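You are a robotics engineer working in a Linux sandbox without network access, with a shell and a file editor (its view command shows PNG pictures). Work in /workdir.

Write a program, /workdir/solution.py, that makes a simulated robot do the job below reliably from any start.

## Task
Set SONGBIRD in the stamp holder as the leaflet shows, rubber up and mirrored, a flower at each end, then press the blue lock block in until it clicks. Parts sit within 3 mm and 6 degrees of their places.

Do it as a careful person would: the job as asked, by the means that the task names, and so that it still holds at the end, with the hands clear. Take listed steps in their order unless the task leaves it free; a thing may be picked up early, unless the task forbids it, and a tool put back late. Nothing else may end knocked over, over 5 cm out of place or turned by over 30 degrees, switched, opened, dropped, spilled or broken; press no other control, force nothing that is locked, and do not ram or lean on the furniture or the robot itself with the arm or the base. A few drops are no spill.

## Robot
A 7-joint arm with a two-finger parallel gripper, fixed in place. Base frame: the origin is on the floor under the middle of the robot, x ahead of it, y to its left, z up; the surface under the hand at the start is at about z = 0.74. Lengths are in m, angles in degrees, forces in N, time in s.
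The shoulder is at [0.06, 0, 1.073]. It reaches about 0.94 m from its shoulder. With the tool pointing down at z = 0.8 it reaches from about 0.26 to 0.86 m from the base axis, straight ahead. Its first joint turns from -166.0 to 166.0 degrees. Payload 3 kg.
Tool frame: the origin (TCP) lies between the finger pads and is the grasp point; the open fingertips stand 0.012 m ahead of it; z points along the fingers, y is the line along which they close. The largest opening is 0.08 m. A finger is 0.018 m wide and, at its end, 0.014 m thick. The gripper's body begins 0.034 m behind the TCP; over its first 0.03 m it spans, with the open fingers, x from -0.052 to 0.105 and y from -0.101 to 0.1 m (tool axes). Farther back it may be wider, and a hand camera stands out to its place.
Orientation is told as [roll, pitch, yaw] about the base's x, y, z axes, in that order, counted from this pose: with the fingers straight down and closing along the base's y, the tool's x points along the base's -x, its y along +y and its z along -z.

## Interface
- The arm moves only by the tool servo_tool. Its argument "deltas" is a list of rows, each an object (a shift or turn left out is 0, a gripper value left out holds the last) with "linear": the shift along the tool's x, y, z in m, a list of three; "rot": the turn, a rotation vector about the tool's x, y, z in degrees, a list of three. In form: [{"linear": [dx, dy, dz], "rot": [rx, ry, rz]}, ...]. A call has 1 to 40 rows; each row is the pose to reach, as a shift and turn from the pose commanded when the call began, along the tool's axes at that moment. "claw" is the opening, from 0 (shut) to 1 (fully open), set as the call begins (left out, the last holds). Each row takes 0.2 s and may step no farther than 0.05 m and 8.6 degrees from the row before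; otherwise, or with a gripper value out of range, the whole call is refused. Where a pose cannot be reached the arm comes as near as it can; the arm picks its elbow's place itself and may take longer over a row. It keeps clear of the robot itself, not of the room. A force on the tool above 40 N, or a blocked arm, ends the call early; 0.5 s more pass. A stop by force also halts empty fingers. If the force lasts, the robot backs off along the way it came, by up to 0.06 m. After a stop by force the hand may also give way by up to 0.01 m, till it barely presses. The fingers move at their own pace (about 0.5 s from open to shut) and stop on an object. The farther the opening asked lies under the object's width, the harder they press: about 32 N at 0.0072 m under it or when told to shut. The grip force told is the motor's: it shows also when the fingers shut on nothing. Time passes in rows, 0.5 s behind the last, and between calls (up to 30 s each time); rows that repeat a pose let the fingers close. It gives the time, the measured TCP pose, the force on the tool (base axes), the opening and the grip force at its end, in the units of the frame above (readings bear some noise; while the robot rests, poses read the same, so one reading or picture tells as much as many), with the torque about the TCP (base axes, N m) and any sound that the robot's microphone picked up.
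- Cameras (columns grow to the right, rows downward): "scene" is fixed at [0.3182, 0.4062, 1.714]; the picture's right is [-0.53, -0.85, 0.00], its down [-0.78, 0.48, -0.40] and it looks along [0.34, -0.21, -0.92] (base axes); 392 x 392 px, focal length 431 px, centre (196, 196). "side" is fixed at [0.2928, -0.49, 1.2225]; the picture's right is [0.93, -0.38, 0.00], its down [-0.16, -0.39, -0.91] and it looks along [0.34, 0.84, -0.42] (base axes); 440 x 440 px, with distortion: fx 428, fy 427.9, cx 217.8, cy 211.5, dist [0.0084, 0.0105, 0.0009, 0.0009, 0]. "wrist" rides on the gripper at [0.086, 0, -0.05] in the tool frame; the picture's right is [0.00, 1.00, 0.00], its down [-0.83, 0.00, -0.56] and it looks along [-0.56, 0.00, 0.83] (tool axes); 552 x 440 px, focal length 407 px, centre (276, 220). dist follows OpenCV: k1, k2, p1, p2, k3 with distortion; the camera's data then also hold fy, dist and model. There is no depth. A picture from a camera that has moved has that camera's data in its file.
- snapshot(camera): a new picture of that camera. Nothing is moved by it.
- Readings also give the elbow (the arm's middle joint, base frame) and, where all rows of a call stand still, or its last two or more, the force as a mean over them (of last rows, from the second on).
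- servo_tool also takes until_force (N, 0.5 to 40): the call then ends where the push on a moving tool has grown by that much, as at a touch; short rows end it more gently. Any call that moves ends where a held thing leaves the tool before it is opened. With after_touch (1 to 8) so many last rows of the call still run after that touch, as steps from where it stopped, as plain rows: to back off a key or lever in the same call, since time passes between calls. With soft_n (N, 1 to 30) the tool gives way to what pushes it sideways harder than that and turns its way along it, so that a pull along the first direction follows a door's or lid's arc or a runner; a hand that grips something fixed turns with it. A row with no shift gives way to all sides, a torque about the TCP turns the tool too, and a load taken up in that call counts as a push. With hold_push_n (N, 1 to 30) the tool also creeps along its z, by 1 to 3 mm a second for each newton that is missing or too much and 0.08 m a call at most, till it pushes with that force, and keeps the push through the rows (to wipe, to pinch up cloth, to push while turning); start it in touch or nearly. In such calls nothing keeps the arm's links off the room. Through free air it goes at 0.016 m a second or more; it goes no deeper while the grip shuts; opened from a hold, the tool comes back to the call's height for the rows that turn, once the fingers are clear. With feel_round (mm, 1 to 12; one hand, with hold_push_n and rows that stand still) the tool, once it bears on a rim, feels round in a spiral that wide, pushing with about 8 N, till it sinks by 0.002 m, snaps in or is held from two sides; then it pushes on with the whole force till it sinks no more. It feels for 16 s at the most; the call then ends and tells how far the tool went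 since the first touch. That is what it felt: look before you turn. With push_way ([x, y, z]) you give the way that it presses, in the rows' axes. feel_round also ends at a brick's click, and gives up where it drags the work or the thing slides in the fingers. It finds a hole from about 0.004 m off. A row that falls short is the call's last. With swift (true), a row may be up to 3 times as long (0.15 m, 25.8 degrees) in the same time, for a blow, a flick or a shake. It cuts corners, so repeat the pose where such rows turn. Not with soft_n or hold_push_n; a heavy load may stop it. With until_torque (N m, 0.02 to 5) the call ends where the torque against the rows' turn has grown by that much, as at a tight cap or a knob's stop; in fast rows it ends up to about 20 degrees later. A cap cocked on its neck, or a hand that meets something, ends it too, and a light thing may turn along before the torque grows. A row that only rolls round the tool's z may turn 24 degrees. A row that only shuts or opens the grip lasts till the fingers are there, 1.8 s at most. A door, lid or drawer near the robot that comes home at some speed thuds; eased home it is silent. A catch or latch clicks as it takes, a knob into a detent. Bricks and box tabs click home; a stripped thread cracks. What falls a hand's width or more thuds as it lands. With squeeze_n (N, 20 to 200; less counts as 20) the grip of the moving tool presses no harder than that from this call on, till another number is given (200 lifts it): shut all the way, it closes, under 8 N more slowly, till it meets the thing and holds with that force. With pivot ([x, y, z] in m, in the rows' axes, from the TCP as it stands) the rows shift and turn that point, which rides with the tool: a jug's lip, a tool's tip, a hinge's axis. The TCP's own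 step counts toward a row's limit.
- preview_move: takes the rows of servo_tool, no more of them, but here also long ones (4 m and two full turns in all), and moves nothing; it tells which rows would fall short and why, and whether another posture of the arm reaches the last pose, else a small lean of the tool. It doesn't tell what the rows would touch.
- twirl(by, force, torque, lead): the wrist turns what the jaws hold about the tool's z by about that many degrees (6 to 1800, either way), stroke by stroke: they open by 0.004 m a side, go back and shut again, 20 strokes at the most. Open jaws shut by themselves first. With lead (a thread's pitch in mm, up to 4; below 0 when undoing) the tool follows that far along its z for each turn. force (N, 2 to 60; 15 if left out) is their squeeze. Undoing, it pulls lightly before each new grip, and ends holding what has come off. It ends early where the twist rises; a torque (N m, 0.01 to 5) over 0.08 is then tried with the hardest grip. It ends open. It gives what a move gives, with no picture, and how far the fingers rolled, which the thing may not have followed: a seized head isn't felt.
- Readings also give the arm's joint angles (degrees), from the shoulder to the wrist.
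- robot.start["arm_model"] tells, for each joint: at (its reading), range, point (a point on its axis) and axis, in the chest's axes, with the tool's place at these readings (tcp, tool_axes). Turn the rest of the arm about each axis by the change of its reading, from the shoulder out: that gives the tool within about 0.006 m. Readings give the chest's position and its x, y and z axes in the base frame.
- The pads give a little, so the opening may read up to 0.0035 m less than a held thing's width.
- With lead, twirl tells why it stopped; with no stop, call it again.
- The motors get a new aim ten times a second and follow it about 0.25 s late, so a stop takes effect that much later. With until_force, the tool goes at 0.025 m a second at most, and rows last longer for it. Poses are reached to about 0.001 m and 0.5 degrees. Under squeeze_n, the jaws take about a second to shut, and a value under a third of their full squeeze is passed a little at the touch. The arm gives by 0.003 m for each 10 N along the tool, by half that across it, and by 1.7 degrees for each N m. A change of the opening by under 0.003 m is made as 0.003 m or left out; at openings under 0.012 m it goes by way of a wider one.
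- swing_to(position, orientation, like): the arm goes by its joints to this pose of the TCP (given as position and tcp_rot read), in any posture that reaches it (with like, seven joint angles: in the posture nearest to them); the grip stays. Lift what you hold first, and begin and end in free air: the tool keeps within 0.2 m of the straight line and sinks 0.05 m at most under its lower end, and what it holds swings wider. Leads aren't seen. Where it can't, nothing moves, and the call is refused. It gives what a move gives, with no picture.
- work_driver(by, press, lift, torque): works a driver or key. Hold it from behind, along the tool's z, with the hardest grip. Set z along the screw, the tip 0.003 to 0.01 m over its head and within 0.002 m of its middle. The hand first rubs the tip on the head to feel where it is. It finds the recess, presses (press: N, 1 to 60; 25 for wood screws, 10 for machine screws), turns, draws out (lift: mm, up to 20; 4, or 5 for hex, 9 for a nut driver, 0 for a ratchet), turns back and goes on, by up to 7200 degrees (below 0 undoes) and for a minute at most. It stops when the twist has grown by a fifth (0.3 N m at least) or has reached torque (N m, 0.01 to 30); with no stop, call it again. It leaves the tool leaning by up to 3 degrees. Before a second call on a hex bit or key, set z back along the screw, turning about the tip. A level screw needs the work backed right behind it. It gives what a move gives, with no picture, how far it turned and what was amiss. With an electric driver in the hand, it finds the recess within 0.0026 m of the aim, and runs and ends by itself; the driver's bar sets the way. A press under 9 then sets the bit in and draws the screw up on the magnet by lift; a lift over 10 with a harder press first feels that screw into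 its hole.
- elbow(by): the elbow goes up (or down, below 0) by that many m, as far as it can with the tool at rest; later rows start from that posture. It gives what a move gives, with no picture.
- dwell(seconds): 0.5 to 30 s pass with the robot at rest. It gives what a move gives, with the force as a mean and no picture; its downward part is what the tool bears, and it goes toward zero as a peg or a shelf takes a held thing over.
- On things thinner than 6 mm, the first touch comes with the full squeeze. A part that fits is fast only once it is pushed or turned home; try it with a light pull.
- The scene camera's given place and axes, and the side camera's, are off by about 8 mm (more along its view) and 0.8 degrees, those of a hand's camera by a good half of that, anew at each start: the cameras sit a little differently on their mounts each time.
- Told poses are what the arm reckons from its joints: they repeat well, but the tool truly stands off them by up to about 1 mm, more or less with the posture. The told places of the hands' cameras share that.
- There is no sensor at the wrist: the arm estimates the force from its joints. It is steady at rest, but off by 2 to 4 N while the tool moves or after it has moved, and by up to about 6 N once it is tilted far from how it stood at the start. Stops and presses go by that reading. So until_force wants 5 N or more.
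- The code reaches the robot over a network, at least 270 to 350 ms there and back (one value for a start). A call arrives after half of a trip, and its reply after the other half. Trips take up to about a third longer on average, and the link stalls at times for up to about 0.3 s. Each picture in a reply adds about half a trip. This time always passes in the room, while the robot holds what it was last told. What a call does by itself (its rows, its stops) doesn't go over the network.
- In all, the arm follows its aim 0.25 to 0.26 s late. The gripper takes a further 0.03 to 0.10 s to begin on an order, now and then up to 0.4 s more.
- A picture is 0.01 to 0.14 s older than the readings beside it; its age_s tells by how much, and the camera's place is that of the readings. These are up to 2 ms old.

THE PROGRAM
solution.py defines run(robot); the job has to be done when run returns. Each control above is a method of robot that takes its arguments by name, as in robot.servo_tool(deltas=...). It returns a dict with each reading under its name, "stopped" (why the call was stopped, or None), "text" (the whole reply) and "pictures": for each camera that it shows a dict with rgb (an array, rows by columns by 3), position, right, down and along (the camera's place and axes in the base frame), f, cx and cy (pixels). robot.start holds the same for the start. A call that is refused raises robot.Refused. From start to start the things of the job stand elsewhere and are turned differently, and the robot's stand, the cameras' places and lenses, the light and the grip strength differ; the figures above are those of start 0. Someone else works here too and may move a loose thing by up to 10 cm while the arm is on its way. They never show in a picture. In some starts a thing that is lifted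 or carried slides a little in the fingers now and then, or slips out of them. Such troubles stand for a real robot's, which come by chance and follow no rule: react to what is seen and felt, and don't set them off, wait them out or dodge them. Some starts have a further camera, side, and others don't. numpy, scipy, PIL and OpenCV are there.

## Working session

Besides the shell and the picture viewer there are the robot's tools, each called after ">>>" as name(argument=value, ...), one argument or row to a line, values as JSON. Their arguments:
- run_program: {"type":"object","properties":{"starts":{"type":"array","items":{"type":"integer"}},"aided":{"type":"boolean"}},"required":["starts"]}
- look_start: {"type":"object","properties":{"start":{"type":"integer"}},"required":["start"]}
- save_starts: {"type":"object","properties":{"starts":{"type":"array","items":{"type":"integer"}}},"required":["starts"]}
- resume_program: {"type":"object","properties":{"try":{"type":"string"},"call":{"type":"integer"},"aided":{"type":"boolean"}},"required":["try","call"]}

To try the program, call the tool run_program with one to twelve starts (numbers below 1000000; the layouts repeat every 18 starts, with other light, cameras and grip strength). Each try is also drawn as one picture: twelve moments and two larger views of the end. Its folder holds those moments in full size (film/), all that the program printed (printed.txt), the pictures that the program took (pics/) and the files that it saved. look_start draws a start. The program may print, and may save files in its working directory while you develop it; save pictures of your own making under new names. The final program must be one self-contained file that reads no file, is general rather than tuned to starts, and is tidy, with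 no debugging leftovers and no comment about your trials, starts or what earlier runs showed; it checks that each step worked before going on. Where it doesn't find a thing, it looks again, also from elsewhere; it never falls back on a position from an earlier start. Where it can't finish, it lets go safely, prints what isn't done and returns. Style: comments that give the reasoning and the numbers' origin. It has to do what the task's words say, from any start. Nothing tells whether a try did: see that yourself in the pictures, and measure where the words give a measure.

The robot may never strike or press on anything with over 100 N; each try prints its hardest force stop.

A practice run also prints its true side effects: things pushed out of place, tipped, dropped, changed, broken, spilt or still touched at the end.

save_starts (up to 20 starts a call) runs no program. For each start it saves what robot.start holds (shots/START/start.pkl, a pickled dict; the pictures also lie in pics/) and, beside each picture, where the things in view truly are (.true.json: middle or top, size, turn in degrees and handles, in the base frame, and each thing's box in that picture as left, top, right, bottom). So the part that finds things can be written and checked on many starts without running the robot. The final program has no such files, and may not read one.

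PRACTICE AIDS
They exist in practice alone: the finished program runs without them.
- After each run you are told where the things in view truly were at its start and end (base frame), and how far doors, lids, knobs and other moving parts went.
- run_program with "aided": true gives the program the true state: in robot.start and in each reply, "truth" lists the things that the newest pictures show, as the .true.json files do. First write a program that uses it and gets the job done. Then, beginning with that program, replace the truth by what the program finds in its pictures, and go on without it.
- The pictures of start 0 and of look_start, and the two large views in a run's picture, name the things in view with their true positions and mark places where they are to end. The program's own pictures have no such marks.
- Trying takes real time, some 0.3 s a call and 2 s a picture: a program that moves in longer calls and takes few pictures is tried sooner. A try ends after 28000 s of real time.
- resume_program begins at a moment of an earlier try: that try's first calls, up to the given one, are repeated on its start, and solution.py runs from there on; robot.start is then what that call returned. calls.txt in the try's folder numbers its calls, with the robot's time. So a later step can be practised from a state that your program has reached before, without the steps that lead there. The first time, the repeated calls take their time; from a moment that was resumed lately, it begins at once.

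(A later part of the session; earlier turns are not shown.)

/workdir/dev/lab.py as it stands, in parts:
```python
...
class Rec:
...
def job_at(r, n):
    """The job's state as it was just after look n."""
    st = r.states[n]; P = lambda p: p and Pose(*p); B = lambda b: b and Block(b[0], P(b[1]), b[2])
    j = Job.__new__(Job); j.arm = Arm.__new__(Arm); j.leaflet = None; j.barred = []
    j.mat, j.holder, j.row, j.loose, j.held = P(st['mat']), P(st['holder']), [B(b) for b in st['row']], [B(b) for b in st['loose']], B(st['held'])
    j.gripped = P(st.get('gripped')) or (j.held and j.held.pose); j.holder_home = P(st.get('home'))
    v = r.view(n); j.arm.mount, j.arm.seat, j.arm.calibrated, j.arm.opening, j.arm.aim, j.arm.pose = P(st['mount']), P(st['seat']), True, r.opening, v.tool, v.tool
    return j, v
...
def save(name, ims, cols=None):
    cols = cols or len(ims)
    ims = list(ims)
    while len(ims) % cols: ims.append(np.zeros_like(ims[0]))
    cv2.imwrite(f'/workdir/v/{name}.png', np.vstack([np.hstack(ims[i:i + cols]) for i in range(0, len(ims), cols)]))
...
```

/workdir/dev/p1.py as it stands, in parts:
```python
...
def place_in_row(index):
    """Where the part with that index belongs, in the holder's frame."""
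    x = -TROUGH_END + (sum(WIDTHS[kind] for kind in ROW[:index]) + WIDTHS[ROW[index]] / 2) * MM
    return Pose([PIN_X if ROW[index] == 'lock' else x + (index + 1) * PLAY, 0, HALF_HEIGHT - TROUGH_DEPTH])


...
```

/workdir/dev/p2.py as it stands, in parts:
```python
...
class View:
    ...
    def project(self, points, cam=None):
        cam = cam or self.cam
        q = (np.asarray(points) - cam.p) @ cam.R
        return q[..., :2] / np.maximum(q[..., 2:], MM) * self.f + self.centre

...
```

```bash
cd /workdir/dev; sed -n 441,880p p4.py
```

```text
                break
        log('ROW BAD from', sound) if sound < len(self.row) else None  # DEV
        self.row = [Block(kind, pose, True) for kind, pose in zip(ROW, poses[:sound])]
        self.loose += [Block(kind, self.holder @ pose, True) for kind, pose in zip(ROW[sound:], poses[sound:]) if pose]
        self.checked = True
        self.scan(views[1])

    # ---------------------------------------------------------------- picking up and putting down

    def overhang(self, held):
        """How far the fingers stand out past the face of a part held like that towards its neighbour."""
        tips = held.inv()(grid((-FINGER_HALF, FINGER_HALF), [0], (-8 * MM, FINGER_TIP)))
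        return max(0, -SHAPES[ROW[len(self.row)]].half[0] - tips[:, 0].min()) if self.row else 0

    def fits_in_row(self, held):
        """Whether a part held like that (pose in the tool's frame) can be lowered into its place."""
        tool = self.holder @ place_in_row(len(self.row)) @ held.inv()
        return (reachable(tool) and reachable(self.above(tool)) and self.off_leaflet(tool)
                and norm(lean_and_yaw(tool)[0]) < 15 * DEG and abs(held.R[1, 1]) > 0.99 and self.overhang(held) < 2.5 * MM
                and least_gap(finger_boxes(tool, 2 * HALF_LENGTH), self.holder_boxes()) > -MM)

    def room_for(self, tool, width, obstacles):
        """The widest opening up to 4 mm a side with which the hand is clear there, and the room left."""
        if not (self.usable(tool) and least_gap(body_boxes(tool), obstacles) > 0 and reachable(self.above(tool))):
            return None
        for side in (4 * MM, 3 * MM, 2 * MM):
            gap = least_gap(finger_boxes(tool, width + 2 * side), obstacles)
            if gap > 0.6 * side:
                return width + 2 * side, min(side, gap)
        return None

    def setting_grip(self, block):
        """The best grip from which the block goes straight into the row, or None.

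        The fingers take it by its ends, with their tips 13 mm over its foot so that they stay 3 mm
        over the rim, and so far to the LOCK side that they don't overhang its neighbour.
        """
        if not block.upright:
            return None
        least = max(0, FINGER_HALF + 0.8 * MM - block.shape.half[0])
        yaw, obstacles, grips = lean_and_yaw(self.arm.aim)[1], self.obstacles([block]), []
        for about, way, more in grid((0, 180) if block.kind in ('flower', 'lock') else [0], (0, 180), (0, 2, 4)):
            shift = least + more * MM
            grip = Pose([shift, 0, 13 * MM], turn('z', way) @ TOOL_DOWN)
            turned = block.pose @ Pose(R=turn('z', about))
            room = shift < block.shape.half[0] - MM and self.room_for(turned @ grip, 2 * HALF_LENGTH, obstacles)
            if room and self.fits_in_row(grip.inv()):
                yaws = [yaw] + [lean_and_yaw(at @ grip)[1] for at in (turned, self.holder @ place_in_row(len(self.row)))]
                cost = np.sum(abs(np.diff(yaws))) / 200 + more - 2 * room[1] / MM
                cost += 3 * (block.kind == 'lock' and way == 0)     # better with the camera at the pin's end
                grips.append(Grip(cost, turned @ grip, room[0], turned))
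        return min(grips, key=lambda grip: grip.cost, default=None)

    def any_grip(self, block, limit=np.inf, without=()):
        """The best grip by which the block can be lifted at all, if one costs less than the limit.
        Where reach or room leave no other way, the fingers take it askew, by two of its edges."""
        yaw, obstacles, best = lean_and_yaw(self.arm.aim)[1], self.obstacles([block, *without]), None
        for skew in (0, 10, -10, 20, -20):
            frame = Pose(block.pose.p, turn('z', skew) @ block.pose.R)
            for cost, grip in ways_to_grip(block.kind, tuple(block.pose.R[2].round(2))):
                cost += abs(skew)
                if cost >= limit:
                    break
                tool = frame @ grip
                room = self.room_for(tool, 2 * abs(tool.R[:, 1] @ block.pose.R) @ block.shape.half, obstacles)
                if room:
                    cost += (abs(lean_and_yaw(tool)[1] - yaw) / 200 + 4 - room[1] / MM
                             + max(0, stretch(tool) - 0.7) / (2 * MM))
                    if cost < limit:
                        limit, best = cost, Grip(cost, tool, room[0], block.pose)
        return best

    def line_up(self, block, choose_grip):
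        """Looks at a standing block from over its grip until that grip holds good, and gives it."""
        grip = choose_grip(block)
        for _ in range(4):
            if not grip:
                break
            self.travel(self.above(grip.tool).shifted(15 * MM * UP), claw=grip.opening / FULL_OPENING)
            if not self.stands(block):
                return grip
            if block not in self.scan(self.look()):
                # The fingers may hide it.
                block.seen_from = np.inf
                if block not in self.loose or block not in self.scan(self.look_at(block.pose.p, 0.2)):
                    self.loose = [other for other in self.loose if other is not block]
                    raise Trouble(f'{block.kind} is not where it was')
                self.travel(self.above(grip.tool))
            planned, grip = grip, choose_grip(block)
            if grip and grip.tool.near(planned.tool, 8 * MM, 10):
                return grip
        raise Trouble(f'could not line up over {block.kind}')

    def pick(self, block, choose_grip):
        """Lifts the block and measures how it sits in the fingers."""
        _, tool, opening, block.pose = self.line_up(block, choose_grip)
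        log('pick', block.kind, fmt(tool), 'opening', opening)  # DEV
        # The fingers come down along the two faces that they are to hold, from 12 mm over the top.
        across = tool.R[:, 1]
        lift = unit(UP - across * across[2]) * (block.box.corners()[:, 2].max() + 24 * MM - tool.p[2])
        self.follow([self.above(tool.shifted(lift)), tool.shifted(lift)], claw=opening / FULL_OPENING)
        stopped = self.follow([tool], 4 * MM, until_force=8)
        if stopped and not self.arm.pose.near(tool, 2.5 * MM, 3):
            block.seen_from = np.inf
            self.loose = [other for other in self.loose if other is not block or self.stands(block)]
            raise Trouble(f'the fingers met something beside {block.kind}')
        self.arm.grip(0)
        in_hand = self.arm.pose.inv() @ block.pose
        self.gripped = in_hand.shifted([0, -in_hand.p[1], 0])
        self.held = Block(block.kind, self.gripped, block.sure)
        self.loose.remove(block)
        # The pads give, so the opening reads up to 3.5 mm under the width; the rubber adds 1.7 mm.
        if not self.width_held() - 4 * MM < self.arm.opening < 2 * abs(in_hand.R[1]) @ block.shape.half + 2 * MM:
            self.slipped, self.held = block, None
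            self.arm.grip(opening)
            raise Trouble(f'the fingers did not close on {block.kind}')
        self.follow([self.above(self.arm.aim)], 0.015)
        self.look()

    def release(self):
        """Opens by 3.5 mm a side, which is clear of the block and of its neighbours, and rises."""
        self.arm.grip(self.arm.opening + 8 * MM)
        self.held = None
        self.follow([self.above(self.arm.aim)], 0.02)

    def free_places(self):
        """Spots on the mat with room for the fingers on all sides, roomy and near ones first."""
        spots = self.mat(grid(np.arange(-0.12, 0.07, 0.02), np.arange(-0.38, 0.39, 0.02), [0]))
        boxes = [block.box for block in self.loose] + self.holder_boxes()
        room = np.min([box.distance(spots + 15 * MM * UP) for box in boxes], 0)
        far = np.maximum(norm((spots - SHOULDER)[:, :2]) - 0.68, 0)
        cost = norm(spots - self.arm.aim.p) + 0.5 * norm(spots - self.holder.p) + 5 * far - 4 * np.minimum(room, 0.08)
        return [spots[i] for i in np.argsort(cost) if room[i] > 40 * MM]

    def letting_go(self, spot, way):
        """The tool's pose at that yaw that has the held block touch the mat at the spot."""
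        R = turn('yz', [best_release(self.held.shape, self.held.pose)[1], way]) @ TOOL_DOWN
        turned = Pose(R=R @ self.held.pose.R)
        return turned.shifted(spot - turned(self.held.shape.body)[:, 2].min() * UP) @ self.held.pose.inv()

    def place_to_put(self):
        """A free spot and a yaw of the hand that leave the held block fit for what comes next: to be
        stood up further, or to go into the row. Failing that, any free spot."""
        held, yaw, obstacles, spare = self.held, lean_and_yaw(self.arm.aim)[1], self.obstacles(), None
        for spot in self.free_places()[:40]:
            for way in yaw + np.array(sorted(range(-180, 180, 20), key=abs)):
                tool = self.letting_go(spot, way)
                if wrist_bend(tool) < 10 or not self.room_for(tool, self.arm.opening, obstacles):
                    continue
                spare = spare or (spot, way)
                block = Block(held.kind, settled(held.shape, tool @ held.pose, spot[2]))
                if not block.upright:
                    fit_for_more = self.any_grip(block, 100 * quarter_turns(-block.pose.R[2]) - 50)
                else:
                    fit_for_more = not self.is_next(block) or self.setting_grip(block)
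                if fit_for_more:
                    return spot, way
        if not spare:
            raise Trouble(f'found no free place for {held.kind}')
        return spare

    def put_down(self):
        """Sets the held block down on a free spot, upright if the grip allows."""
        held, (spot, way) = self.held, self.place_to_put()
        self.travel(self.above(self.letting_go(spot, way)))
        self.scan(self.look())
        tool = self.letting_go(spot, way)
        log('put down', held.kind, fmt(tool @ held.pose), fmt(tool))  # DEV
        if least_gap(hand_boxes(tool, self.arm.opening + 8 * MM) + self.held_boxes(tool.shifted(3 * MM * UP)),
                     self.obstacles()) < 0:
            raise Trouble(f'the place for {held.kind} is not free')
        self.follow([self.above(tool), tool.shifted(30 * MM * UP)], 0.02)
        self.lower(tool)
        if not self.arm.pose.near(tool, 4 * MM, 3):
            self.barred.append(tool)
            raise Trouble(f'{held.kind} did not come down on the mat')
        self.release()
        pose = tool @ held.pose
        if pose.tilt < 4 and held.kind != 'lock':
            self.loose.append(Block(held.kind, settled(held.shape, pose, spot[2]), held.sure))
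        else:
            self.examine([held.kind], pose.p)

    # ---------------------------------------------------------------- setting

    def tool_for(self, along, up):
        """The tool's pose that holds the part so far along the row and over its place."""
        return self.holder @ place_in_row(len(self.row)).shifted([along, 0, up]) @ self.held.pose.inv()

    def sight(self):
        """Measures the held part and the rim in one picture, so that the arm's own error drops out.
        Gives the part's offset from its place, or None if the rim is not where it was."""
        view = self.look()
        # So short a piece of the rim says little about the holder's tilt, which is therefore kept.
        if not self.track_holder([view], (8, 4, 2, 1.5), (1.5, 1.5, 1.5, 0.05, 0.05, 0.5)):
            return None
        offset = (self.holder.inv() @ view.tool @ self.held.pose).p - place_in_row(len(self.row)).p
        log('offset', offset / MM)  # DEV
        return offset

    def insert(self):
        """Lowers the held part into the trough a little way off its neighbour and slides it up to it."""
        index, kind = len(self.row), self.held.kind
        # From over the trough's middle neither end is in the picture, so first look from near the
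        # end on the camera's side.
        side = np.sign(self.tool_for(0, 0).R[:, 0] @ self.holder.R[:, 0])
        self.travel(self.above(self.tool_for(side * max(0, 0.06 - side * place_in_row(index).p[0]), 0)))
        if self.sight() is None:
            raise Trouble('the holder is not where it was')
        ahead = max(0, self.row[-1].pose.p[0] - place_in_row(index - 1).p[0]) if self.row else 0
        gap = 0 if kind == 'lock' else ahead + self.overhang(self.held.pose) + 2 * MM
        over = TROUGH_DEPTH + 20 * MM       # 4 mm over the neighbours' rubber
        self.follow([self.above(self.tool_for(gap, 0)), self.tool_for(gap, over)])
        for _ in range(3):
            if self.sight() is None:
                raise Trouble('the holder has moved')
            if not self.fits_in_row(self.held.pose):
                raise Trouble(f'{kind} has slid in the fingers')
            self.follow([self.tool_for(gap, over)])
            if self.thread_lock() if kind == 'lock' else self.seat_block(gap):
                self.row.append(Block(kind, place_in_row(index), True))
                self.checked = False
                return self.release()
            self.follow([self.arm.aim.shifted(15 * MM * UP), self.tool_for(gap, over)], 0.01)
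        self.held.sure = False      # so it is put down and looked at afresh
        raise Trouble(f'{kind} did not go in')

    def seat_block(self, gap):
        """Gives whether the block went down into the trough; if so, it has been slid to its place."""
        self.lower(self.tool_for(gap, 0.6 * MM))
        offset = self.sight()
        if offset is None or offset[2] > 3 * MM:
            return False
        self.follow([self.tool_for(self.overhang(self.held.pose), 0.6 * MM)], MM)
        return True

    def thread_lock(self):
        """Gives whether the hole in the lock's foot went over the pin, whose top is 9 mm over the
        trough's floor. The hole's chamfer takes up about 1 mm; the trough guides the lock across,
        so only the places along it need to be tried."""
        self.arm.clicked = False
        for along in (0, -1, 1, -2, 2):
            self.follow([self.tool_for(along * MM, 12 * MM)], 3 * MM, until_force=8)
            self.follow([self.tool_for(along * MM, 2.5 * MM)], 0.8 * MM, until_force=11)
            offset = self.sight()
            if offset is None or offset[2] < 5.5 * MM:
                return offset is not None
            self.follow([self.arm.aim.shifted(4 * MM * UP)], 2 * MM)
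        return False

    def press_lock(self):
        """Presses on the lock with the shut fingertips, harder and harder till it clicks."""
        tools = [self.holder @ place_in_row(len(ROW) - 1) @ Pose((HALF_HEIGHT + FINGER_TIP) * UP, turn('z', way) @ TOOL_DOWN)
                 for way in (0, 180)]
        tool = min(tools, key=lambda t: (not reachable(t), abs(lean_and_yaw(t)[1] - lean_and_yaw(self.arm.aim)[1])))
        on_holder = self.holder.inv() @ tool
        self.travel(self.above(tool), claw=0)
        if not self.track_holder([self.look()], (8, 4, 2, 1.5), (1.5, 1.5, 1.5, 0.05, 0.05, 0.5)):
            raise Trouble('the holder has moved')
        self.follow([self.holder @ on_holder.shifted(7 * MM * UP)], 0.01)
        self.follow([self.holder @ on_holder.shifted(-4 * MM * UP)], MM, until_force=6)
        for force in (15, 22, 30):      # push fits take up to about 25 N
            self.arm.push(force)
            if self.arm.clicked:
                break
        else:
            self.follow([self.arm.aim.shifted(self.arm.aim.R[:, 2] * 5 * MM)], 0.5 * MM, until_force=8)
        self.follow([self.holder @ on_holder.shifted(12 * MM * UP)], 3 * MM)
        self.locked, self.checked = self.arm.clicked, False
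        if not self.locked:
            raise Trouble('the lock did not click')

    def firmness(self, holder):
        """By what margin the holder bears the row and a push on its pin without tipping over the mat's
        edge. It does where its pin and a spot 10 mm past its middle are over the mat, where it is all
        off the mat, and where it leans from the edge, about square to it, its LOCK end on the table."""
        past, middle, pin = self.past_edge(holder(grid((-10 * MM, 0, PIN_X), [0], [0])))
        return max(min(past, pin), -self.past_edge(holder(rectangle(*BASE_HIGH[:2]))).max(),
                   -middle if middle - pin > 0.9 * PIN_X else -1)

    def firm_place(self):
        """The nearest free place where the holder is firm, or None. It is lifted level to the first
        pose given and rests at the second. It stays within 45 mm and 25 degrees of where it lay."""
        home, now, choices = self.holder_home, self.holder, []
        blocks = [block.box for block in self.loose] + self.rail_boxes()
        for x, y, yaw in grid(range(-45, 46, 5), (0, -20, 20), range(-25, 26, 5)):
            level = Pose(home.p + self.mat.R @ [x * MM, y * MM, 0], turn('z', home.yaw + yaw))
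            level = level.at_height(self.mat.p[2] - BASE_LOW[2])
            firmness = self.firmness(level)
            if np.hypot(x, y) > 45 or firmness < 8 * MM:
                continue
            step = now.step_to(level, np.eye(3))
            room = least_gap([Box(now.nudged(k * step, np.eye(3)), BASE_LOW, BASE_HIGH) for k in (0.5, 1)], blocks)
            leans = self.past_edge(level.p) < 0
            if room > 6 * MM:
                # Margin counts most, then room for the fingers beside the blocks; leaning comes last.
                cost = (-10 * min(firmness, 20 * MM) - min(room, 25 * MM) + 0.2 * norm(step[:3]) + 0.02 * norm(step[3:])
                        + leans * (0.2 + self.past_edge(level([PIN_X, 0, 0])) - self.past_edge(level.p) + PIN_X))
                choices.append((cost, level))
        if not choices:
            return None
        level = min(choices, key=lambda choice: choice[0])[1]
        if self.past_edge(level.p) > 0:
            return level, level
        edge = self.mat @ Pose([-MAT_HALF[0], 0, 0])
        lean = np.arcsin(MAT_THICKNESS / self.past_edge(level(rectangle(*BASE_HIGH[:2]))).min())
        return level, edge @ Pose(R=turn('y', lean / DEG)) @ edge.inv() @ level

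    def steady_holder(self):
        """Shifts a holder that would tip, by the rim's long walls at its middle. Gives whether it did."""
        log('firmness', self.firmness(self.holder) / MM, self.past_edge(self.holder([[0, 0, 0], [PIN_X, 0, 0]])) / MM)  # DEV
        places = self.shifts < 3 and self.firmness(self.holder) < 5 * MM and self.firm_place()
        if not places:
            return False
        self.shifts += 1
        level, rest = places
        log('shift holder', fmt(self.holder), fmt(rest))  # DEV
        # The fingertips stay 2 mm over the base.
        grips = [Pose((BASE_HIGH[2] + 2 * MM + FINGER_TIP) * UP, turn('z', way) @ TOOL_DOWN) for way in (0, 180)]
        grip = min(grips, key=lambda g: (not (reachable(self.holder @ g) and reachable(rest @ g)),
                                         abs(lean_and_yaw(self.holder @ g)[1] - lean_and_yaw(self.arm.aim)[1])))
        width = 2 * RIM_HALF[1]
        self.travel(self.above(self.holder @ grip).shifted(30 * MM * UP), claw=(width + 10 * MM) / FULL_OPENING)
        if not self.track_holder([self.look()], (8, 4, 2, 1.5), (1.5, 1.5, 1.5, 0.05, 0.05, 0.5)):
            raise Trouble('the holder has moved')
        self.follow([self.holder @ grip.shifted(25 * MM * UP)])
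        if self.follow([self.holder @ grip], 5 * MM, until_force=8):
            raise Trouble('the fingers met something beside the holder')
        self.arm.grip(0)
        if -4 * MM < self.arm.opening - width < 1.5 * MM:
            lift = 4 * MM * UP
            start = Pose(self.holder.p, turn('z', self.holder.yaw)).at_height(level.p[2])
            self.follow([(pose @ grip).shifted(lift) for pose in (start, level, rest)], 3 * MM)
            self.follow([(rest @ grip).shifted(-MM * UP)], 0.8 * MM, until_force=6)
            self.holder = self.arm.pose @ grip.inv()
        self.arm.grip(width + 10 * MM)
        self.follow([self.above(self.arm.aim)], 0.02)
        self.checked = False
        return True

    # ---------------------------------------------------------------- what to do next

    def is_next(self, block):
        return len(self.row) < len(ROW) and block.kind == ROW[len(self.row)]

    def lift(self, block):
        """Lifts a block in any way. If there is no room for that, finds out where the leaflet really
        stands, and at last lifts a part away that is in the hand's way. The spares are left alone."""
        if not self.any_grip(block) and not self.leaflet:
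            self.locate_leaflet()
        if self.any_grip(block):
            return self.pick(block, self.any_grip)
        for other in sorted(self.loose, key=lambda other: norm(other.pose.p - block.pose.p))[1:4]:
            if other.kind in ROW and self.any_grip(block, without=[other]) and self.any_grip(other):
                return self.pick(other, self.any_grip)
        self.loose.remove(block)        # so it is searched for and measured afresh
        raise Trouble(f'found no way to grip {block.kind}')

    def fetch(self):
        """Takes the next part of the row: fit for setting if it can, else to be put down anew."""
        block = min(filter(self.is_next, self.loose),
                    key=lambda b: (b.upright, not self.setting_grip(b), norm(b.pose.p - self.arm.aim.p)))
        if block.upright:
            self.find_foot(block)
        if block in self.loose and block.sure and self.setting_grip(block):
            self.pick(block, self.setting_grip)
        elif block in self.loose:
            self.lift(block)

    def step(self):
        """Does what is due next, going by what was last seen."""
        strewn = [block for block in self.loose if self.on_holder(block)]
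        if not self.arm.calibrated:
            self.locate_mat()
            self.survey(self.calibrate())
        elif self.held:
            ready = self.checked and not strewn and self.is_next(self.held) and self.held.sure
            if ready and self.fits_in_row(self.held.pose):
                self.insert()
            else:
                self.put_down()
        elif self.missing() and not self.locked:
            self.search()
        elif strewn and not self.locked:
            self.checked = False
            self.lift(max(strewn, key=lambda block: self.holder.inv()(block.pose.p) @ [1, 0, 20]))
        elif not self.checked:
            self.check_row()
        elif len(self.row) == len(ROW):
            self.press_lock()
        elif not self.steady_holder():
            log('=====', ROW[len(self.row)])  # DEV
            self.fetch()

    def back_off(self):
        """Gets the hand into free air, letting go of anything that it did not mean to hold."""
        if not self.held and self.arm.opening > 5 * MM and self.arm.reading['grip_force'] > 5:
            self.arm.grip(self.arm.opening + 8 * MM)
        if self.mat:
            self.follow([self.above(self.arm.aim)], 0.02)

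    def attempt(self, *steps):
        """Gives whether the steps all worked."""
        try:
            for step in steps:
                step()
            return True
        except (Trouble, self.arm.robot.Refused) as trouble:
            print(trouble)
            log('TROUBLE', trouble)  # DEV
            self.checked = False
            return False

    def work(self):
        """Goes on till the lock has clicked and the row has been checked once more, or till nothing
        has been gained for long: a part takes 3 to 12 steps, and a step that fails counts as 4."""
        most = patience = 0
        while not (self.locked and self.checked) and patience < 80:
            if not self.attempt(self.step):
                self.attempt(self.back_off)
                patience += 3
            patience += 1
            if self.checked and len(self.row) > most:
                most, patience = len(self.row), 0
        if self.held and not self.attempt(self.put_down):
            self.attempt(self.back_off, self.put_down)
        self.attempt(self.back_off)


def run(robot):
    job = Job(robot)
    job.work()
    if len(job.row) < len(ROW):
        print('Not done: not in place are', ', '.join(ROW[len(job.row):]) + '.')
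    if not job.locked:
        print('Not done: the lock block has not clicked.')
    elif len(job.row) == len(ROW):
        print('Done: SONGBIRD is set and the lock block has clicked.')
```

```bash
cd /workdir/dev; cat harness.py lab.py show.py rep.py x6.py ed.py
```

```text
# ---- development harness
import pickle, time, traceback
np.set_printoptions(precision=2, suppress=True, linewidth=220)
_LOG = open('log.txt', 'w'); _VIEWS = []; _TRUTH = {}; _CALLS = []
def log(*a): print(*a, file=_LOG, flush=True)
def fmt(p): return None if p is None else f'[{p.p[0]*1e3:.1f} {p.p[1]*1e3:.1f} {p.p[2]*1e3:.1f} y{p.yaw:.1f} t{p.tilt:.1f}]'
def extras(l): return {k: v for k, v in l.items() if k not in ('stopped','text','t','position','tcp_rot','force','mean force','ft_torque','grip_width','grip_force','joint angles','elbow','chest position','chest axes','pictures','truth',"joints allow a turn about the tool's z of")} or ''
_STATES = {}; _JOBS = []
def _pp(p): return None if p is None else (p.p, p.R)
def keep(view, arm):
    j = _JOBS[0]; bl = lambda b: (b.kind, _pp(b.pose), b.sure)
    _STATES[len(_CALLS)] = dict(mat=_pp(j.mat), holder=_pp(j.holder), row=[bl(b) for b in j.row], loose=[bl(b) for b in j.loose], held=j.held and bl(j.held), home=_pp(j.holder_home), gripped=_pp(j.gripped), leaflet=_pp(j.leaflet), mount=_pp(arm.mount), seat=_pp(arm.seat))
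    return f'#{len(_CALLS)}'
_init = Job.__init__
def _init2(s, r): _JOBS.append(s); _init(s, r)
Job.__init__ = _init2
def miss(b):
    T = [t for t in _TRUTH.get('now', []) if 'block' in t['name'] and (b.kind.lower() in t['name'].split())]
    if not T: return fmt(b.pose)
    t = min(T, key=lambda t: norm(np.array(t['centre']) - b.pose.p)); d = (b.pose.p + [0, 0, .001] - t['centre']) * 1e3
    return f"({d[0]:.1f},{d[1]:.1f},{d[2]:.1f},{wrap(b.pose.yaw - t['yaw']):.0f})"
class _Proxy:
    def __init__(s, r): s._r = r; s.start = r.start; s.Refused = r.Refused
    def __getattr__(s, n):
        f = getattr(s._r, n)
        def g(**k):
            out = f(**k); _CALLS.append((n, k, out))
            if out.get('truth'): _TRUTH['now'] = out['truth']
            return out
        return g
_run = run
def run(robot):
    t = time.process_time()
    try: _run(_Proxy(robot))
    except Exception: log(traceback.format_exc()); print(traceback.format_exc()[-600:])
    log('cpu', time.process_time() - t)
    pickle.dump((robot.start, _CALLS), open('calls.pkl', 'wb'))
    pickle.dump(_STATES, open('states.pkl', 'wb'))
def load_job(robot, folder, n):
    st = pickle.load(open(f'/workdir/runs/{folder}/states.pkl', 'rb'))[n]
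    P = lambda p: p and Pose(*p); B = lambda b: b and Block(b[0], P(b[1]), b[2])
    r = robot.dwell(seconds=0.5); r['pictures'] = robot.snapshot(camera='wrist')['pictures']; robot.start = r
    j = Job(robot)
    j.mat, j.holder, j.row, j.loose, j.held = P(st['mat']), P(st['holder']), [B(b) for b in st['row']], [B(b) for b in st['loose']], B(st['held'])
    j.arm.mount, j.arm.calibrated, j.holder_home = P(st['mount']), True, P(st.get('home', st['holder']))
    j.leaflet = P(st.get('leaflet'))
    j.gripped = P(st.get('gripped')) or (j.held and j.held.pose)
    return j
def _tz(word='lock b'):
    return [(t['centre'], t['yaw'], t.get('tilt'), t.get('foot_top_z')) for t in _TRUTH.get('now', []) if word in t['name']]
"""offline helpers"""
import pickle, glob, re, sys
src = ''.join(open(f'/workdir/dev/p{i}.py').read() for i in (1, 2, 3, 4))
exec(src)
np.set_printoptions(precision=2, suppress=True, linewidth=220)
def log(*a): print(*a)
def fmt(p): return None if p is None else f'[{p.p[0]*1e3:.1f} {p.p[1]*1e3:.1f} {p.p[2]*1e3:.1f} y{p.yaw:.1f} t{p.tilt:.1f}]'
def miss(b): return fmt(b.pose)
U = np.repeat([MM, DEG], 3)
class Rec:
    def __init__(s, run, start='*'):
        s.dir = glob.glob(f'/workdir/runs/{int(run):03d}_start{start}')[0]
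        try: s.states = pickle.load(open(s.dir + '/states.pkl', 'rb'))
        except OSError: pass
        s.start, s.calls = pickle.load(open(s.dir + '/calls.pkl', 'rb'))
        s.log = open(s.dir + '/log.txt').read().split('\n')
        m = [l for l in s.log if l.startswith('calibrate')][-1]
        s.mount = Pose().nudged(np.array(re.findall(r'\[([^\]]*)\]', m)[1].split(), float) * U, np.eye(3))
        steps = []; first = None
        for n, k, r in s.calls:
            if n == 'snapshot' and k['camera'] == 'wrist':
                seat = s.pose(r).inv() @ View(r['pictures']['wrist']).told
                first = first or seat; steps.append(first.step_to(seat, np.eye(3)))
                if len(steps) > 20: break
        s.seat = first.nudged(np.median(steps, 0), np.eye(3))
    def pose(s, r):
        if 'position' not in r:
            i = [id(c[2]) for c in s.calls].index(id(r))
            while 'position' not in s.calls[i][2]: i -= 1
            r = s.calls[i][2]
        s.opening = r['grip_width']
        return Pose(r['position'], turn('xyz', r['tcp_rot']) @ TOOL_DOWN)
    def view(s, n):
        r = s.calls[n - 1][2]; s.pose(r)
        v = View(r['pictures']['wrist']); v.tool, v.cam = v.told @ s.seat.inv(), v.told @ s.mount
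        for box in finger_boxes(v.tool, s.opening): v.cover(box.corners(), 4)
        return v
def job_at(r, n):
    """The job's state as it was just after look n."""
    st = r.states[n]; P = lambda p: p and Pose(*p); B = lambda b: b and Block(b[0], P(b[1]), b[2])
    j = Job.__new__(Job); j.arm = Arm.__new__(Arm); j.leaflet = None; j.barred = []
    j.mat, j.holder, j.row, j.loose, j.held = P(st['mat']), P(st['holder']), [B(b) for b in st['row']], [B(b) for b in st['loose']], B(st['held'])
    j.gripped = P(st.get('gripped')) or (j.held and j.held.pose); j.holder_home = P(st.get('home'))
    v = r.view(n); j.arm.mount, j.arm.seat, j.arm.calibrated, j.arm.opening, j.arm.aim, j.arm.pose = P(st['mount']), P(st['seat']), True, r.opening, v.tool, v.tool
    return j, v
def draw(view, items, crop=None, k=4):
    """items: (edges_of, pose, colour)"""
    im = np.ascontiguousarray(view.rgb[..., ::-1].astype(np.uint8))
    im[view.open == 0] = im[view.open == 0] * 0.75
    im = cv2.resize(im, None, fx=k, fy=k, interpolation=cv2.INTER_CUBIC)
    for edges_of, pose, colour in items:
        for name, pts, outw, ways in edges_of(view, pose):
            if len(pts):
                for u, v in view.project(pose(pts)): cv2.circle(im, (int((u + .5) * k), int((v + .5) * k)), 2, colour, -1)
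    return im if crop is None else im[crop[1]*k:crop[3]*k, crop[0]*k:crop[2]*k]
def save(name, ims, cols=None):
    cols = cols or len(ims)
    ims = list(ims)
    while len(ims) % cols: ims.append(np.zeros_like(ims[0]))
    cv2.imwrite(f'/workdir/v/{name}.png', np.vstack([np.hstack(ims[i:i + cols]) for i in range(0, len(ims), cols)]))
def held_looks(r):
    return [(int(r.log[i - k].split('#')[1])) for i, l in enumerate(r.log) if l.startswith('held') for k in (1, 2) if 'look #' in r.log[i - k] and (k == 1 or 'searched' in r.log[i - 1])]
def truth_of(r, n, kind, near):
    T = [t for t in r.calls[n - 1][2].get('truth', []) if 'block' in t['name'] and kind.lower() in t['name'].split()]
    return min(T, key=lambda t: norm(np.array(t['centre']) - near), default=None)
def bare(r, n):
    j, v = job_at(r, n); v.open = np.pad(np.ones(np.array(v.rgb.shape[:2]) - 6, np.uint8), 3); return j, v
import sys, pickle, cv2, numpy as np
run, out = sys.argv[1], sys.argv[2]
import glob
run, _, st = run.partition(':')
d = glob.glob(f'/workdir/runs/{int(run):03d}_start{st or "*"}')[0]
start, calls = pickle.load(open(d + '/calls.pkl', 'rb'))
ims = []
for n in sys.argv[3:]:
    pics = calls[int(n) - 1][2]['pictures']
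    im = list(pics.values())[0]['rgb'][..., ::-1].copy()
    im = cv2.resize(im, (552, 440)) if im.shape[1] != 552 else im
    cv2.putText(im, n, (5, 20), 0, 0.6, (0, 255, 255), 2); ims.append(im)
cols = 2 if len(ims) in (2, 4) else min(3, len(ims))
while len(ims) % cols: ims.append(np.zeros_like(ims[0]))
sheet = np.vstack([np.hstack(ims[i:i + cols]) for i in range(0, len(ims), cols)])
if len(ims) <= 2: sheet = cv2.resize(sheet, None, fx=1.6, fy=1.6, interpolation=cv2.INTER_CUBIC)
cv2.imwrite(f'/workdir/v/{out}.png', sheet)
import sys, glob, re
for d in sorted(glob.glob(f'/workdir/runs/{int(sys.argv[1]):03d}_start*'), key=lambda d: int(d.split('start')[1])):
    try: L = open(d + '/log.txt').read().split('\n')
    except OSError: print(d, 'no log'); continue
    look = 0; ev = []
    for l in L:
        if l.startswith('   look'): look = int(l.split('#')[1])
        if l.startswith('TROUBLE'): ev.append(f'#{look} {l[8:60]}')
        if l.startswith(('tumbled', 'leaflet')): ev.append(' '.join(l.split()[:4] + l.split()[-1:]) if l[0] == 't' else 'leaflet')
        if l.startswith('FORCED'): ev.append('\n   ' + l)
        if l.startswith('   unwind'): ev.append(l[3:70])
        if l.startswith('odd'): ev.append('odd')
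        if 'J [' in l and abs(int(l.split('J [')[1].split()[2])) > 90 and 'FLIP' not in ev: ev.append('FLIP')
        if l.startswith('shift'): ev.append('shift')
        if l.startswith('gone'): ev.append(f'#{look} gone {l.split()[1]}')
        if l.startswith('ROW BAD'): ev.append(f'#{look} {l}')
        if l.startswith('   searched'):
            v = [float(x) for x in re.findall(r'\[([^\]]*)\]', l)[0].split()]
            if max(map(abs, v)) > 1.8: ev.append(f'#{look} slid {v[0]:.0f},{v[2]:.0f},{v[4]:.0f}')
        if 'heard' in l: ev.append(f"#{look} " + re.findall(r"'heard': '([^']*)'", l)[0] + (' ' + l.split()[1] if l.startswith('   push') else ''))
        if 'Error' in l: ev.append(l[:100])
    print(d.split('/')[-1], L[-2][:9], open(d + '/printed.txt').read().strip().split('\n')[-1][:8], '|', '; '.join(ev)[:1500])

# ---- stress: forced drops
_rng = np.random.default_rng(int(time.time())); _follow = Job.follow
_due = set(_rng.choice(11, 3, replace=False).tolist()) | ({10} if _rng.random() < .4 else set())
def _follow2(s, corners, step=0.04, **o):
    if s.held and len(s.row) in _due and 'until_force' not in o:
        pts = [s.arm.aim] + corners; poses = [p for a, b in zip(pts, pts[1:]) for p in between(a, b, step)]
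        Q = s.holder.inv()(np.array([p.p for p in poses]))
        ks = [k for k, q in enumerate(Q) if abs(q[0]) < .13 and abs(q[1]) < .05 and q[2] > 0.04]
        if ks:
            k = int(_rng.choice(ks)); _due.discard(len(s.row))
            s.arm.run(poses[:max(k - 1, 1)]); w = s.arm.opening
            log('FORCED', s.held.kind, (Q[k] / MM).round())
            nxt = poses[min(k + 1, len(poses) - 1)]
            s.arm.run(poses[max(k - 1, 1):k + 2] or [nxt], claw=float((w + 5 * MM) / FULL_OPENING)); s.arm.grip(0)
            corners = [nxt]
    return _follow(s, corners, step, **o)
Job.follow = _follow2
def sub(path, old, new):
    s = open(path).read()
    assert s.count(old) == 1, (s.count(old), path, old[:70])
    open(path, 'w').write(s.replace(old, new))
```

```bash
cd /workdir/dev; python3 rep.py 22 | cut -c1-1300; grep -n "ROW BAD" -B32 /workdir/runs/022_start4/log.txt | cut -c1-170 | head -60
```

```text
022_start0 cpu 44.04 Done: SO | odd; tumbled I 0.38 1.0 t153.8]; shift; 
   FORCED R [82. 19. 50.]; #119 R slipped out of the fingers; odd; tumbled R 0.85 0.7 t90.6]; 
   FORCED I [ 19. -10.  50.]; #206 I slipped out of the fingers; odd; tumbled I 0.86 0.67 t89.4]; #232 slid -2,2,0; #385 could not line up over S; 
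   FORCED flower [-79. -34.  50.]; #448 flower slipped out of the fingers; odd; tumbled flower 0.92 0.81 t89.6]; #467 the fingers did not close on flower; odd; tumbled flower 0.9 0.83 t89.5]; #554 slid 1,-4,0; #558 slid 0,3,0; #562 slid 0,-3,0; #574 snap 22
022_start2 cpu 56.14 Done: SO | 
   FORCED B [-62. -16.  50.]; #136 B slipped out of the fingers; odd; tumbled B 0.83 0.58 t89.0]; #162 slid -0,-2,0; tumbled B 0.96 0.72 t89.2]; 
   FORCED N [-35. -17.  49.]; #257 N slipped out of the fingers; odd; tumbled N 0.87 0.55 t88.7]; #285 slid -5,2,-0; tumbled lock 0.97 0.96 t0.2]; 
   FORCED lock [25. -7. 50.]; #426 lock slipped out of the fingers; tumbled lock 0.87 0.96 t179.5]; tumbled lock 0.94 0.97 t90.0]; tumbled lock 0.93 0.96 t0.1]; #525 snap 22
022_start4 cpu 118.4 Not done | odd; tumbled D 0.44 1.0 t173.1]; tumbled N 0.53 1.0 t171.7]; tumbled O 0.35 1.0 t177.4]; tumbled I 0.0 1.0 t121.8]; tumbled S 0.32 1.0 t166.3]; tumbled B 0.41 1.0 t175.4]; odd; odd; shift; 
   FORCED flower [52. 18. 60.]; #92 flower slipped out of the fingers; odd; tumbled flower 0.84 0.78 t89.8]; tumbled flower 0.87 0.83 t90.4]; #191 D is not where it was; 
   FORCED R [47. 17. 59.]; #225 R slipped out of the fingers; odd; tumbled R 0.86 0.65 t89.1]; tumbled R 0.86 0.61 t89.3]; #393 ROW BAD from 3; #437 could not find I; #482 could not find I; #527 could not find I; #571 could not find I; #614 could not find I; #655 could not find I; #698 could not find I; #741 could not find I; #784 could not find I; #827 could not find I; #870 could not find I; #913 could not find I; #958 could not find I; #1001 could not find I; #1044 could not find I; #1085 could not find I; odd; tumbled I 0.33 1.0 t127.9]; #1136 could not find I; #1179 could not find I; #1223 could not find I; #1266 could not find I
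022_start9 cpu 424.2 Not done | odd; odd; odd; tumbled I 0.43 1.0 t155.4]; odd; 
   FORCED R [-65. -21.  55.]; #144 R slipped out of the fingers; odd; tumbled R 0.84 0.67 t90.8]; 
   FORCED I [-16.   7.  53.]; #218 I slipped out of the fingers; odd; tumbled I 0.8 0.2 t91.8]; odd; tumbled I 0.79 0.71 t89.2]; leaflet; #249 found no way to grip I; odd; tumbled I 0.69 0.63 t92.3]; #274 found no way to grip I; odd; tumbled I 0.71 0.6 t92.0]; #309 found no way to grip I; odd; tumbled I 0.78 0.18 t89.6]; odd; tumbled I 0.8 0.66 t90.3]; #353 found no way to grip I; odd; tumbled I 0.32 0.84 t126.8]; odd; tumbled I 0.72 0.73 t90.8]; #396 found no way to grip I; odd; tumbled I 0.89 0.18 t91.3]; odd; tumbled I 0.72 0.8 t90.5]; #434 found no way to grip I; odd; tumbled I 0.75 0.81 t89.2]; #462 found no way to grip I; odd; tumbled I 0.71 0.78 t89.8]; #487 found no way to grip I; odd; tumbled I 0.73 0.54 t92.5]; #522 found no way to grip I; odd; tumbled I 0.84 0.19 t90.6]; odd; tumbled I 0.73 0.81 t90.3]; #568 found no way to grip I; odd; tumbled I 0.84 0.2 t91.4]; odd; tumbled I 0.8 0.67 t90.6]; #605 found no way to grip I; odd; tumbled I 0.65 0.68 t90.4]; odd; tumbled I 0.92 0.18 t91.8]; #643 found no way to grip I; odd; tumbled I 0.77 0.7 t89.5]; #669 found no way to grip I; odd; tumbled I 0.69 0.64 t90.3]; #699 found no way to grip I; odd; tumbled I 0.66 0.77 t90.2]; #728 found no way to grip I
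022_start10 cpu 45.80 Done: SO | odd; tumbled S 0.44 1.0 t169.4]; tumbled I 0.0 1.0 t114.5]; tumbled N 0.42 1.0 t169.2]; odd; shift; 
   FORCED flower [-95. -16.  50.]; #71 flower slipped out of the fingers; 
   FORCED I [-53.  11.  50.]; #168 I slipped out of the fingers; odd; #187 gone N; tumbled I 0.88 0.64 t89.9]; odd; tumbled N 0.86 0.55 t88.5]; tumbled I 0.86 0.76 t89.8]; #235 slid -3,2,-0; #439 gone flower; #439 flower is not where it was; 
   FORCED flower [117.  26.  51.]; #451 flower slipped out of the fingers; odd; #517 snap 22
022_start13 cpu 22.52 Done: SO | 
   FORCED R [79.  4. 51.]; #75 R slipped out of the fingers; 
   FORCED I [-73.   0.  50.]; #132 I slipped out of the fingers; odd; tumbled I 0.94 0.68 t90.9]; 
   FORCED flower [-64.  43.  51.]; #354 flower slipped out of the fingers; #425 snap 22
022_start15 cpu 38.78 Done: SO | odd; tumbled O 0.32 1.0 t173.6]; tumbled I 0.0 1.0 t116.1]; tumbled S 0.39 1.0 t164.4]; tumbled R 0.0 1.0 t126.3]; odd; 
   FORCED flower [ 56. -18.  50.]; #58 flower slipped out of the fingers; odd; 
   FORCED R [56. 19. 50.]; #131 R slipped out of the fingers; odd; 
   FORCED S [ 20. -39.  51.]; #325 S slipped out of the fingers; odd; #456 snap 15
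022_start25 cpu 533.3 Not done | shift; 
   FORCED R [-51. -17.  52.]; #89 R slipped out of the fingers; odd; tumbled R 0.9 0.68 t89.6]; #108 the fingers met something beside R; odd; tumbled R 0.96 0.64 t89.5]; leaflet; #146 found no way to grip R; odd; tumbled R 0.96 0.71 t89.4]; #179 found no way to grip R; odd; tumbled R 0.87 0.71 t88.3]; #207 found no way to grip R; odd; tumbled R 0.89 0.72 t89.7]; #234 the fingers met something beside R; odd; tumbled R 0.95 0.68 t89.4]; #266 found no way to grip R; odd; tumbled R 0.88 0.72 t88.2]; #294 found no way to grip R; odd; tumbled R 0.98 0.71 t88.4]; #325 found no way to grip R; odd; tumbled R 0.96 0.61 t89.0]; #352 found no way to grip R; odd; tumbled R 0.88 0.55 t89.1]; #379 found no way to grip R; odd; tumbled R 0.96 0.65 t88.7]; #407 found no way to grip R; odd; tumbled R 0.84 0.56 t89.4]; #438 found no way to grip R; odd; tumbled R 0.88 0.72 t89.3]; #469 the fingers met something beside R
618-   move [460.9 328.2 818.3 y56.1 t176.6]  err [-0.43  0.12  0.16  0.06  0.24  0.12] t 740.3 F [-0.7, 1.3, 0.7] w 0.0252 J [  -7   29   42  133  -42   27 -168]  
619-   move [462.1 329.5 793.0 y56.1 t176.6] {'until_force': 8} err [ 0.16  0.19 -0.69  0.06  0.24  0.12] t 743.2 F [-0.8, 0.4, 0.2] w 0.0252 J [  -3   33   37  131  -46 
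620-   move [462.1 329.5 789.0 y56.1 t176.6] {'until_force': 8} err [ 0.06 -0.21  0.51  0.    0.16  0.12] t 745.3 F [-1.2, 0.6, 3.1] w 0.0252 J [  -3   33   37  131  -46 
621-   look #380
622-held 1.48 [ 0.23 -0.21 -0.11 -0.01 -0.08  0.01] [1.6 -0.2 12.7 y-179.9 t180.0]
623-holder [-0.   -0.26  0.11 -0.   -0.02 -0.11] [0.91] [450.9 313.5 772.6 y-124.1 t3.5]
624-offset [1.74 0.52 1.18]
625-   move [462.9 331.0 789.2 y56.0 t176.5]  err [-0.46 -1.07  0.27 -0.21 -0.1   0.02] t 747.3 F [-1.6, -1.7, 4.5] w 0.0252 J [  -2   33   36  131  -47   25 -164]  
626-   move [462.7 330.6 789.3 y56.0 t176.6] {'claw': 0.415} err [-0.42 -0.95  0.19 -0.01 -0.04  0.02] t 749.2 F [-0.8, 0.8, 0.8] w 0.0331 J [  -3   33   36  131  -47   2
627-   move [462.6 330.4 816.6 y56.0 t176.6]  err [-0.19  0.54 -0.24 -0.   -0.03  0.01] t 750.7 F [-1.5, 0.0, 0.1] w 0.0331 J [  -6   30   41  132  -42   27 -167]  
628-   elbow [  16   23   21  134  -21   22 -182] [-0.34  0.68 -0.37  0.05  0.06  0.01]
629-   elbow [  16   23   21  134  -21   22 -182] [ 0.2  -0.2   0.1  -0.06 -0.08 -0.01]
630-   move [463.1 307.6 965.8 y-34.0 t150.0]  err [-0.03  0.32  0.55  0.09 -0.18 -0.17] t 757.7 F [0.0, 1.0, -0.5] w 0.0331 J [ 37   1   7 137 -44  45 -69]  
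631-   look #387
632-   move [340.2 373.2 964.6 y-19.0 t150.0]  err [ 0.12 -0.37 -0.62 -0.15 -0.16 -0.22] t 760.2 F [0.3, 0.2, 2.0] w 0.0331 J [ 44  -5  16 144 -43  44 -68]  
633-   look #389
634-holder [-0.05  0.45  0.62  0.07 -0.1   0.1 ] [1. 1.] [451.3 313.3 773.3 y-124.0 t3.4]
635-  row flower [ 0.21  0.29  0.45 -0.01 -0.01  0.07] 1.0 0.69 1
636-  row D [-0.02 -0.11  0.4   0.    0.06  0.02] 1.0 0.64 1
637-  row R [-0.15 -0.13  0.45  0.    0.06 -0.09] 1.0 0.62 1
638-  row I [-0.36  0.21  0.58 -0.01  0.05 -0.05] 1.0 0.47 1
639-  row B [1.82 0.23 0.42 0.   0.03 0.08] 1.0 0.59 1
640-   move [340.5 372.9 965.1 y-19.1 t150.0]  err [-0.22  0.21  0.05 -0.15 -0.16 -0.26] t 762.1 F [0.5, 0.2, 1.7] w 0.0331 J [ 44  -5  16 144 -43  44 -68]  
641-   look #391
642-   move [463.6 307.5 966.6 y-34.1 t150.0]  err [ 0.58  0.41 -0.37 -0.09  0.18 -0.11] t 764.5 F [0.6, 1.8, 0.9] w 0.0331 J [ 36   1   8 136 -44  45 -70]  
643-   look #393
644-holder [-0.13 -0.15 -0.22 -0.05 -0.03  0.  ] [1. 1.] [451.3 313.5 773.1 y-124.0 t3.4]
645-  row flower [ 0.21  0.31  0.33 -0.01 -0.01  0.02] 1.0 0.7 1
646-  row D [ 0.03 -0.16  0.5   0.01  0.05 -0.05] 0.97 0.66 1
647-  row R [-0.13 -0.12  0.39  0.02  0.06 -0.08] 1.0 0.61 1
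648-  row I [-0.34  0.3   0.38 -0.01  0.06 -0.01] 1.0 0.49 1
649-  row B [ 1.88  0.22  0.44 -0.    0.03 -0.08] 1.0 0.62 1
650:ROW BAD from 3
```

```bash
cd /workdir/dev; cat > t26.py <<'E'
from lab import *
r = Rec(22, 4); j, v = job_at(r, 393)
a = np.ascontiguousarray(v.rgb[..., ::-1].astype(np.uint8)); b = np.repeat((v.red * 255).astype(np.uint8)[..., None], 3, 2)
uv = v.project(j.holder(place_in_row(2).p)).astype(int); w = np.s_[max(uv[1]-70,0):uv[1]+70, max(uv[0]-90,0):uv[0]+90]
save('a', [cv2.resize(x[w], None, fx=4, fy=4, interpolation=cv2.INTER_CUBIC) for x in (a, b)])
E
python3 t26.py; grep -h "  row I" /workdir/runs/0{18,19,20,21,22}_start*/log.txt | awk '{print $(NF-1)}' | sort -n | uniq -c | head -20
```

```text
      7 ]
      7 0.13]
      1 0.15
      1 0.16
      1 0.27]
      1 0.3]
      1 0.47
      1 0.49
      2 0.5
      1 0.5]
      1 0.52
      4 0.53
      1 0.53]
      1 0.54
      4 0.55
      4 0.56
      6 0.57
      1 0.57]
      3 0.58
      6 0.59
```

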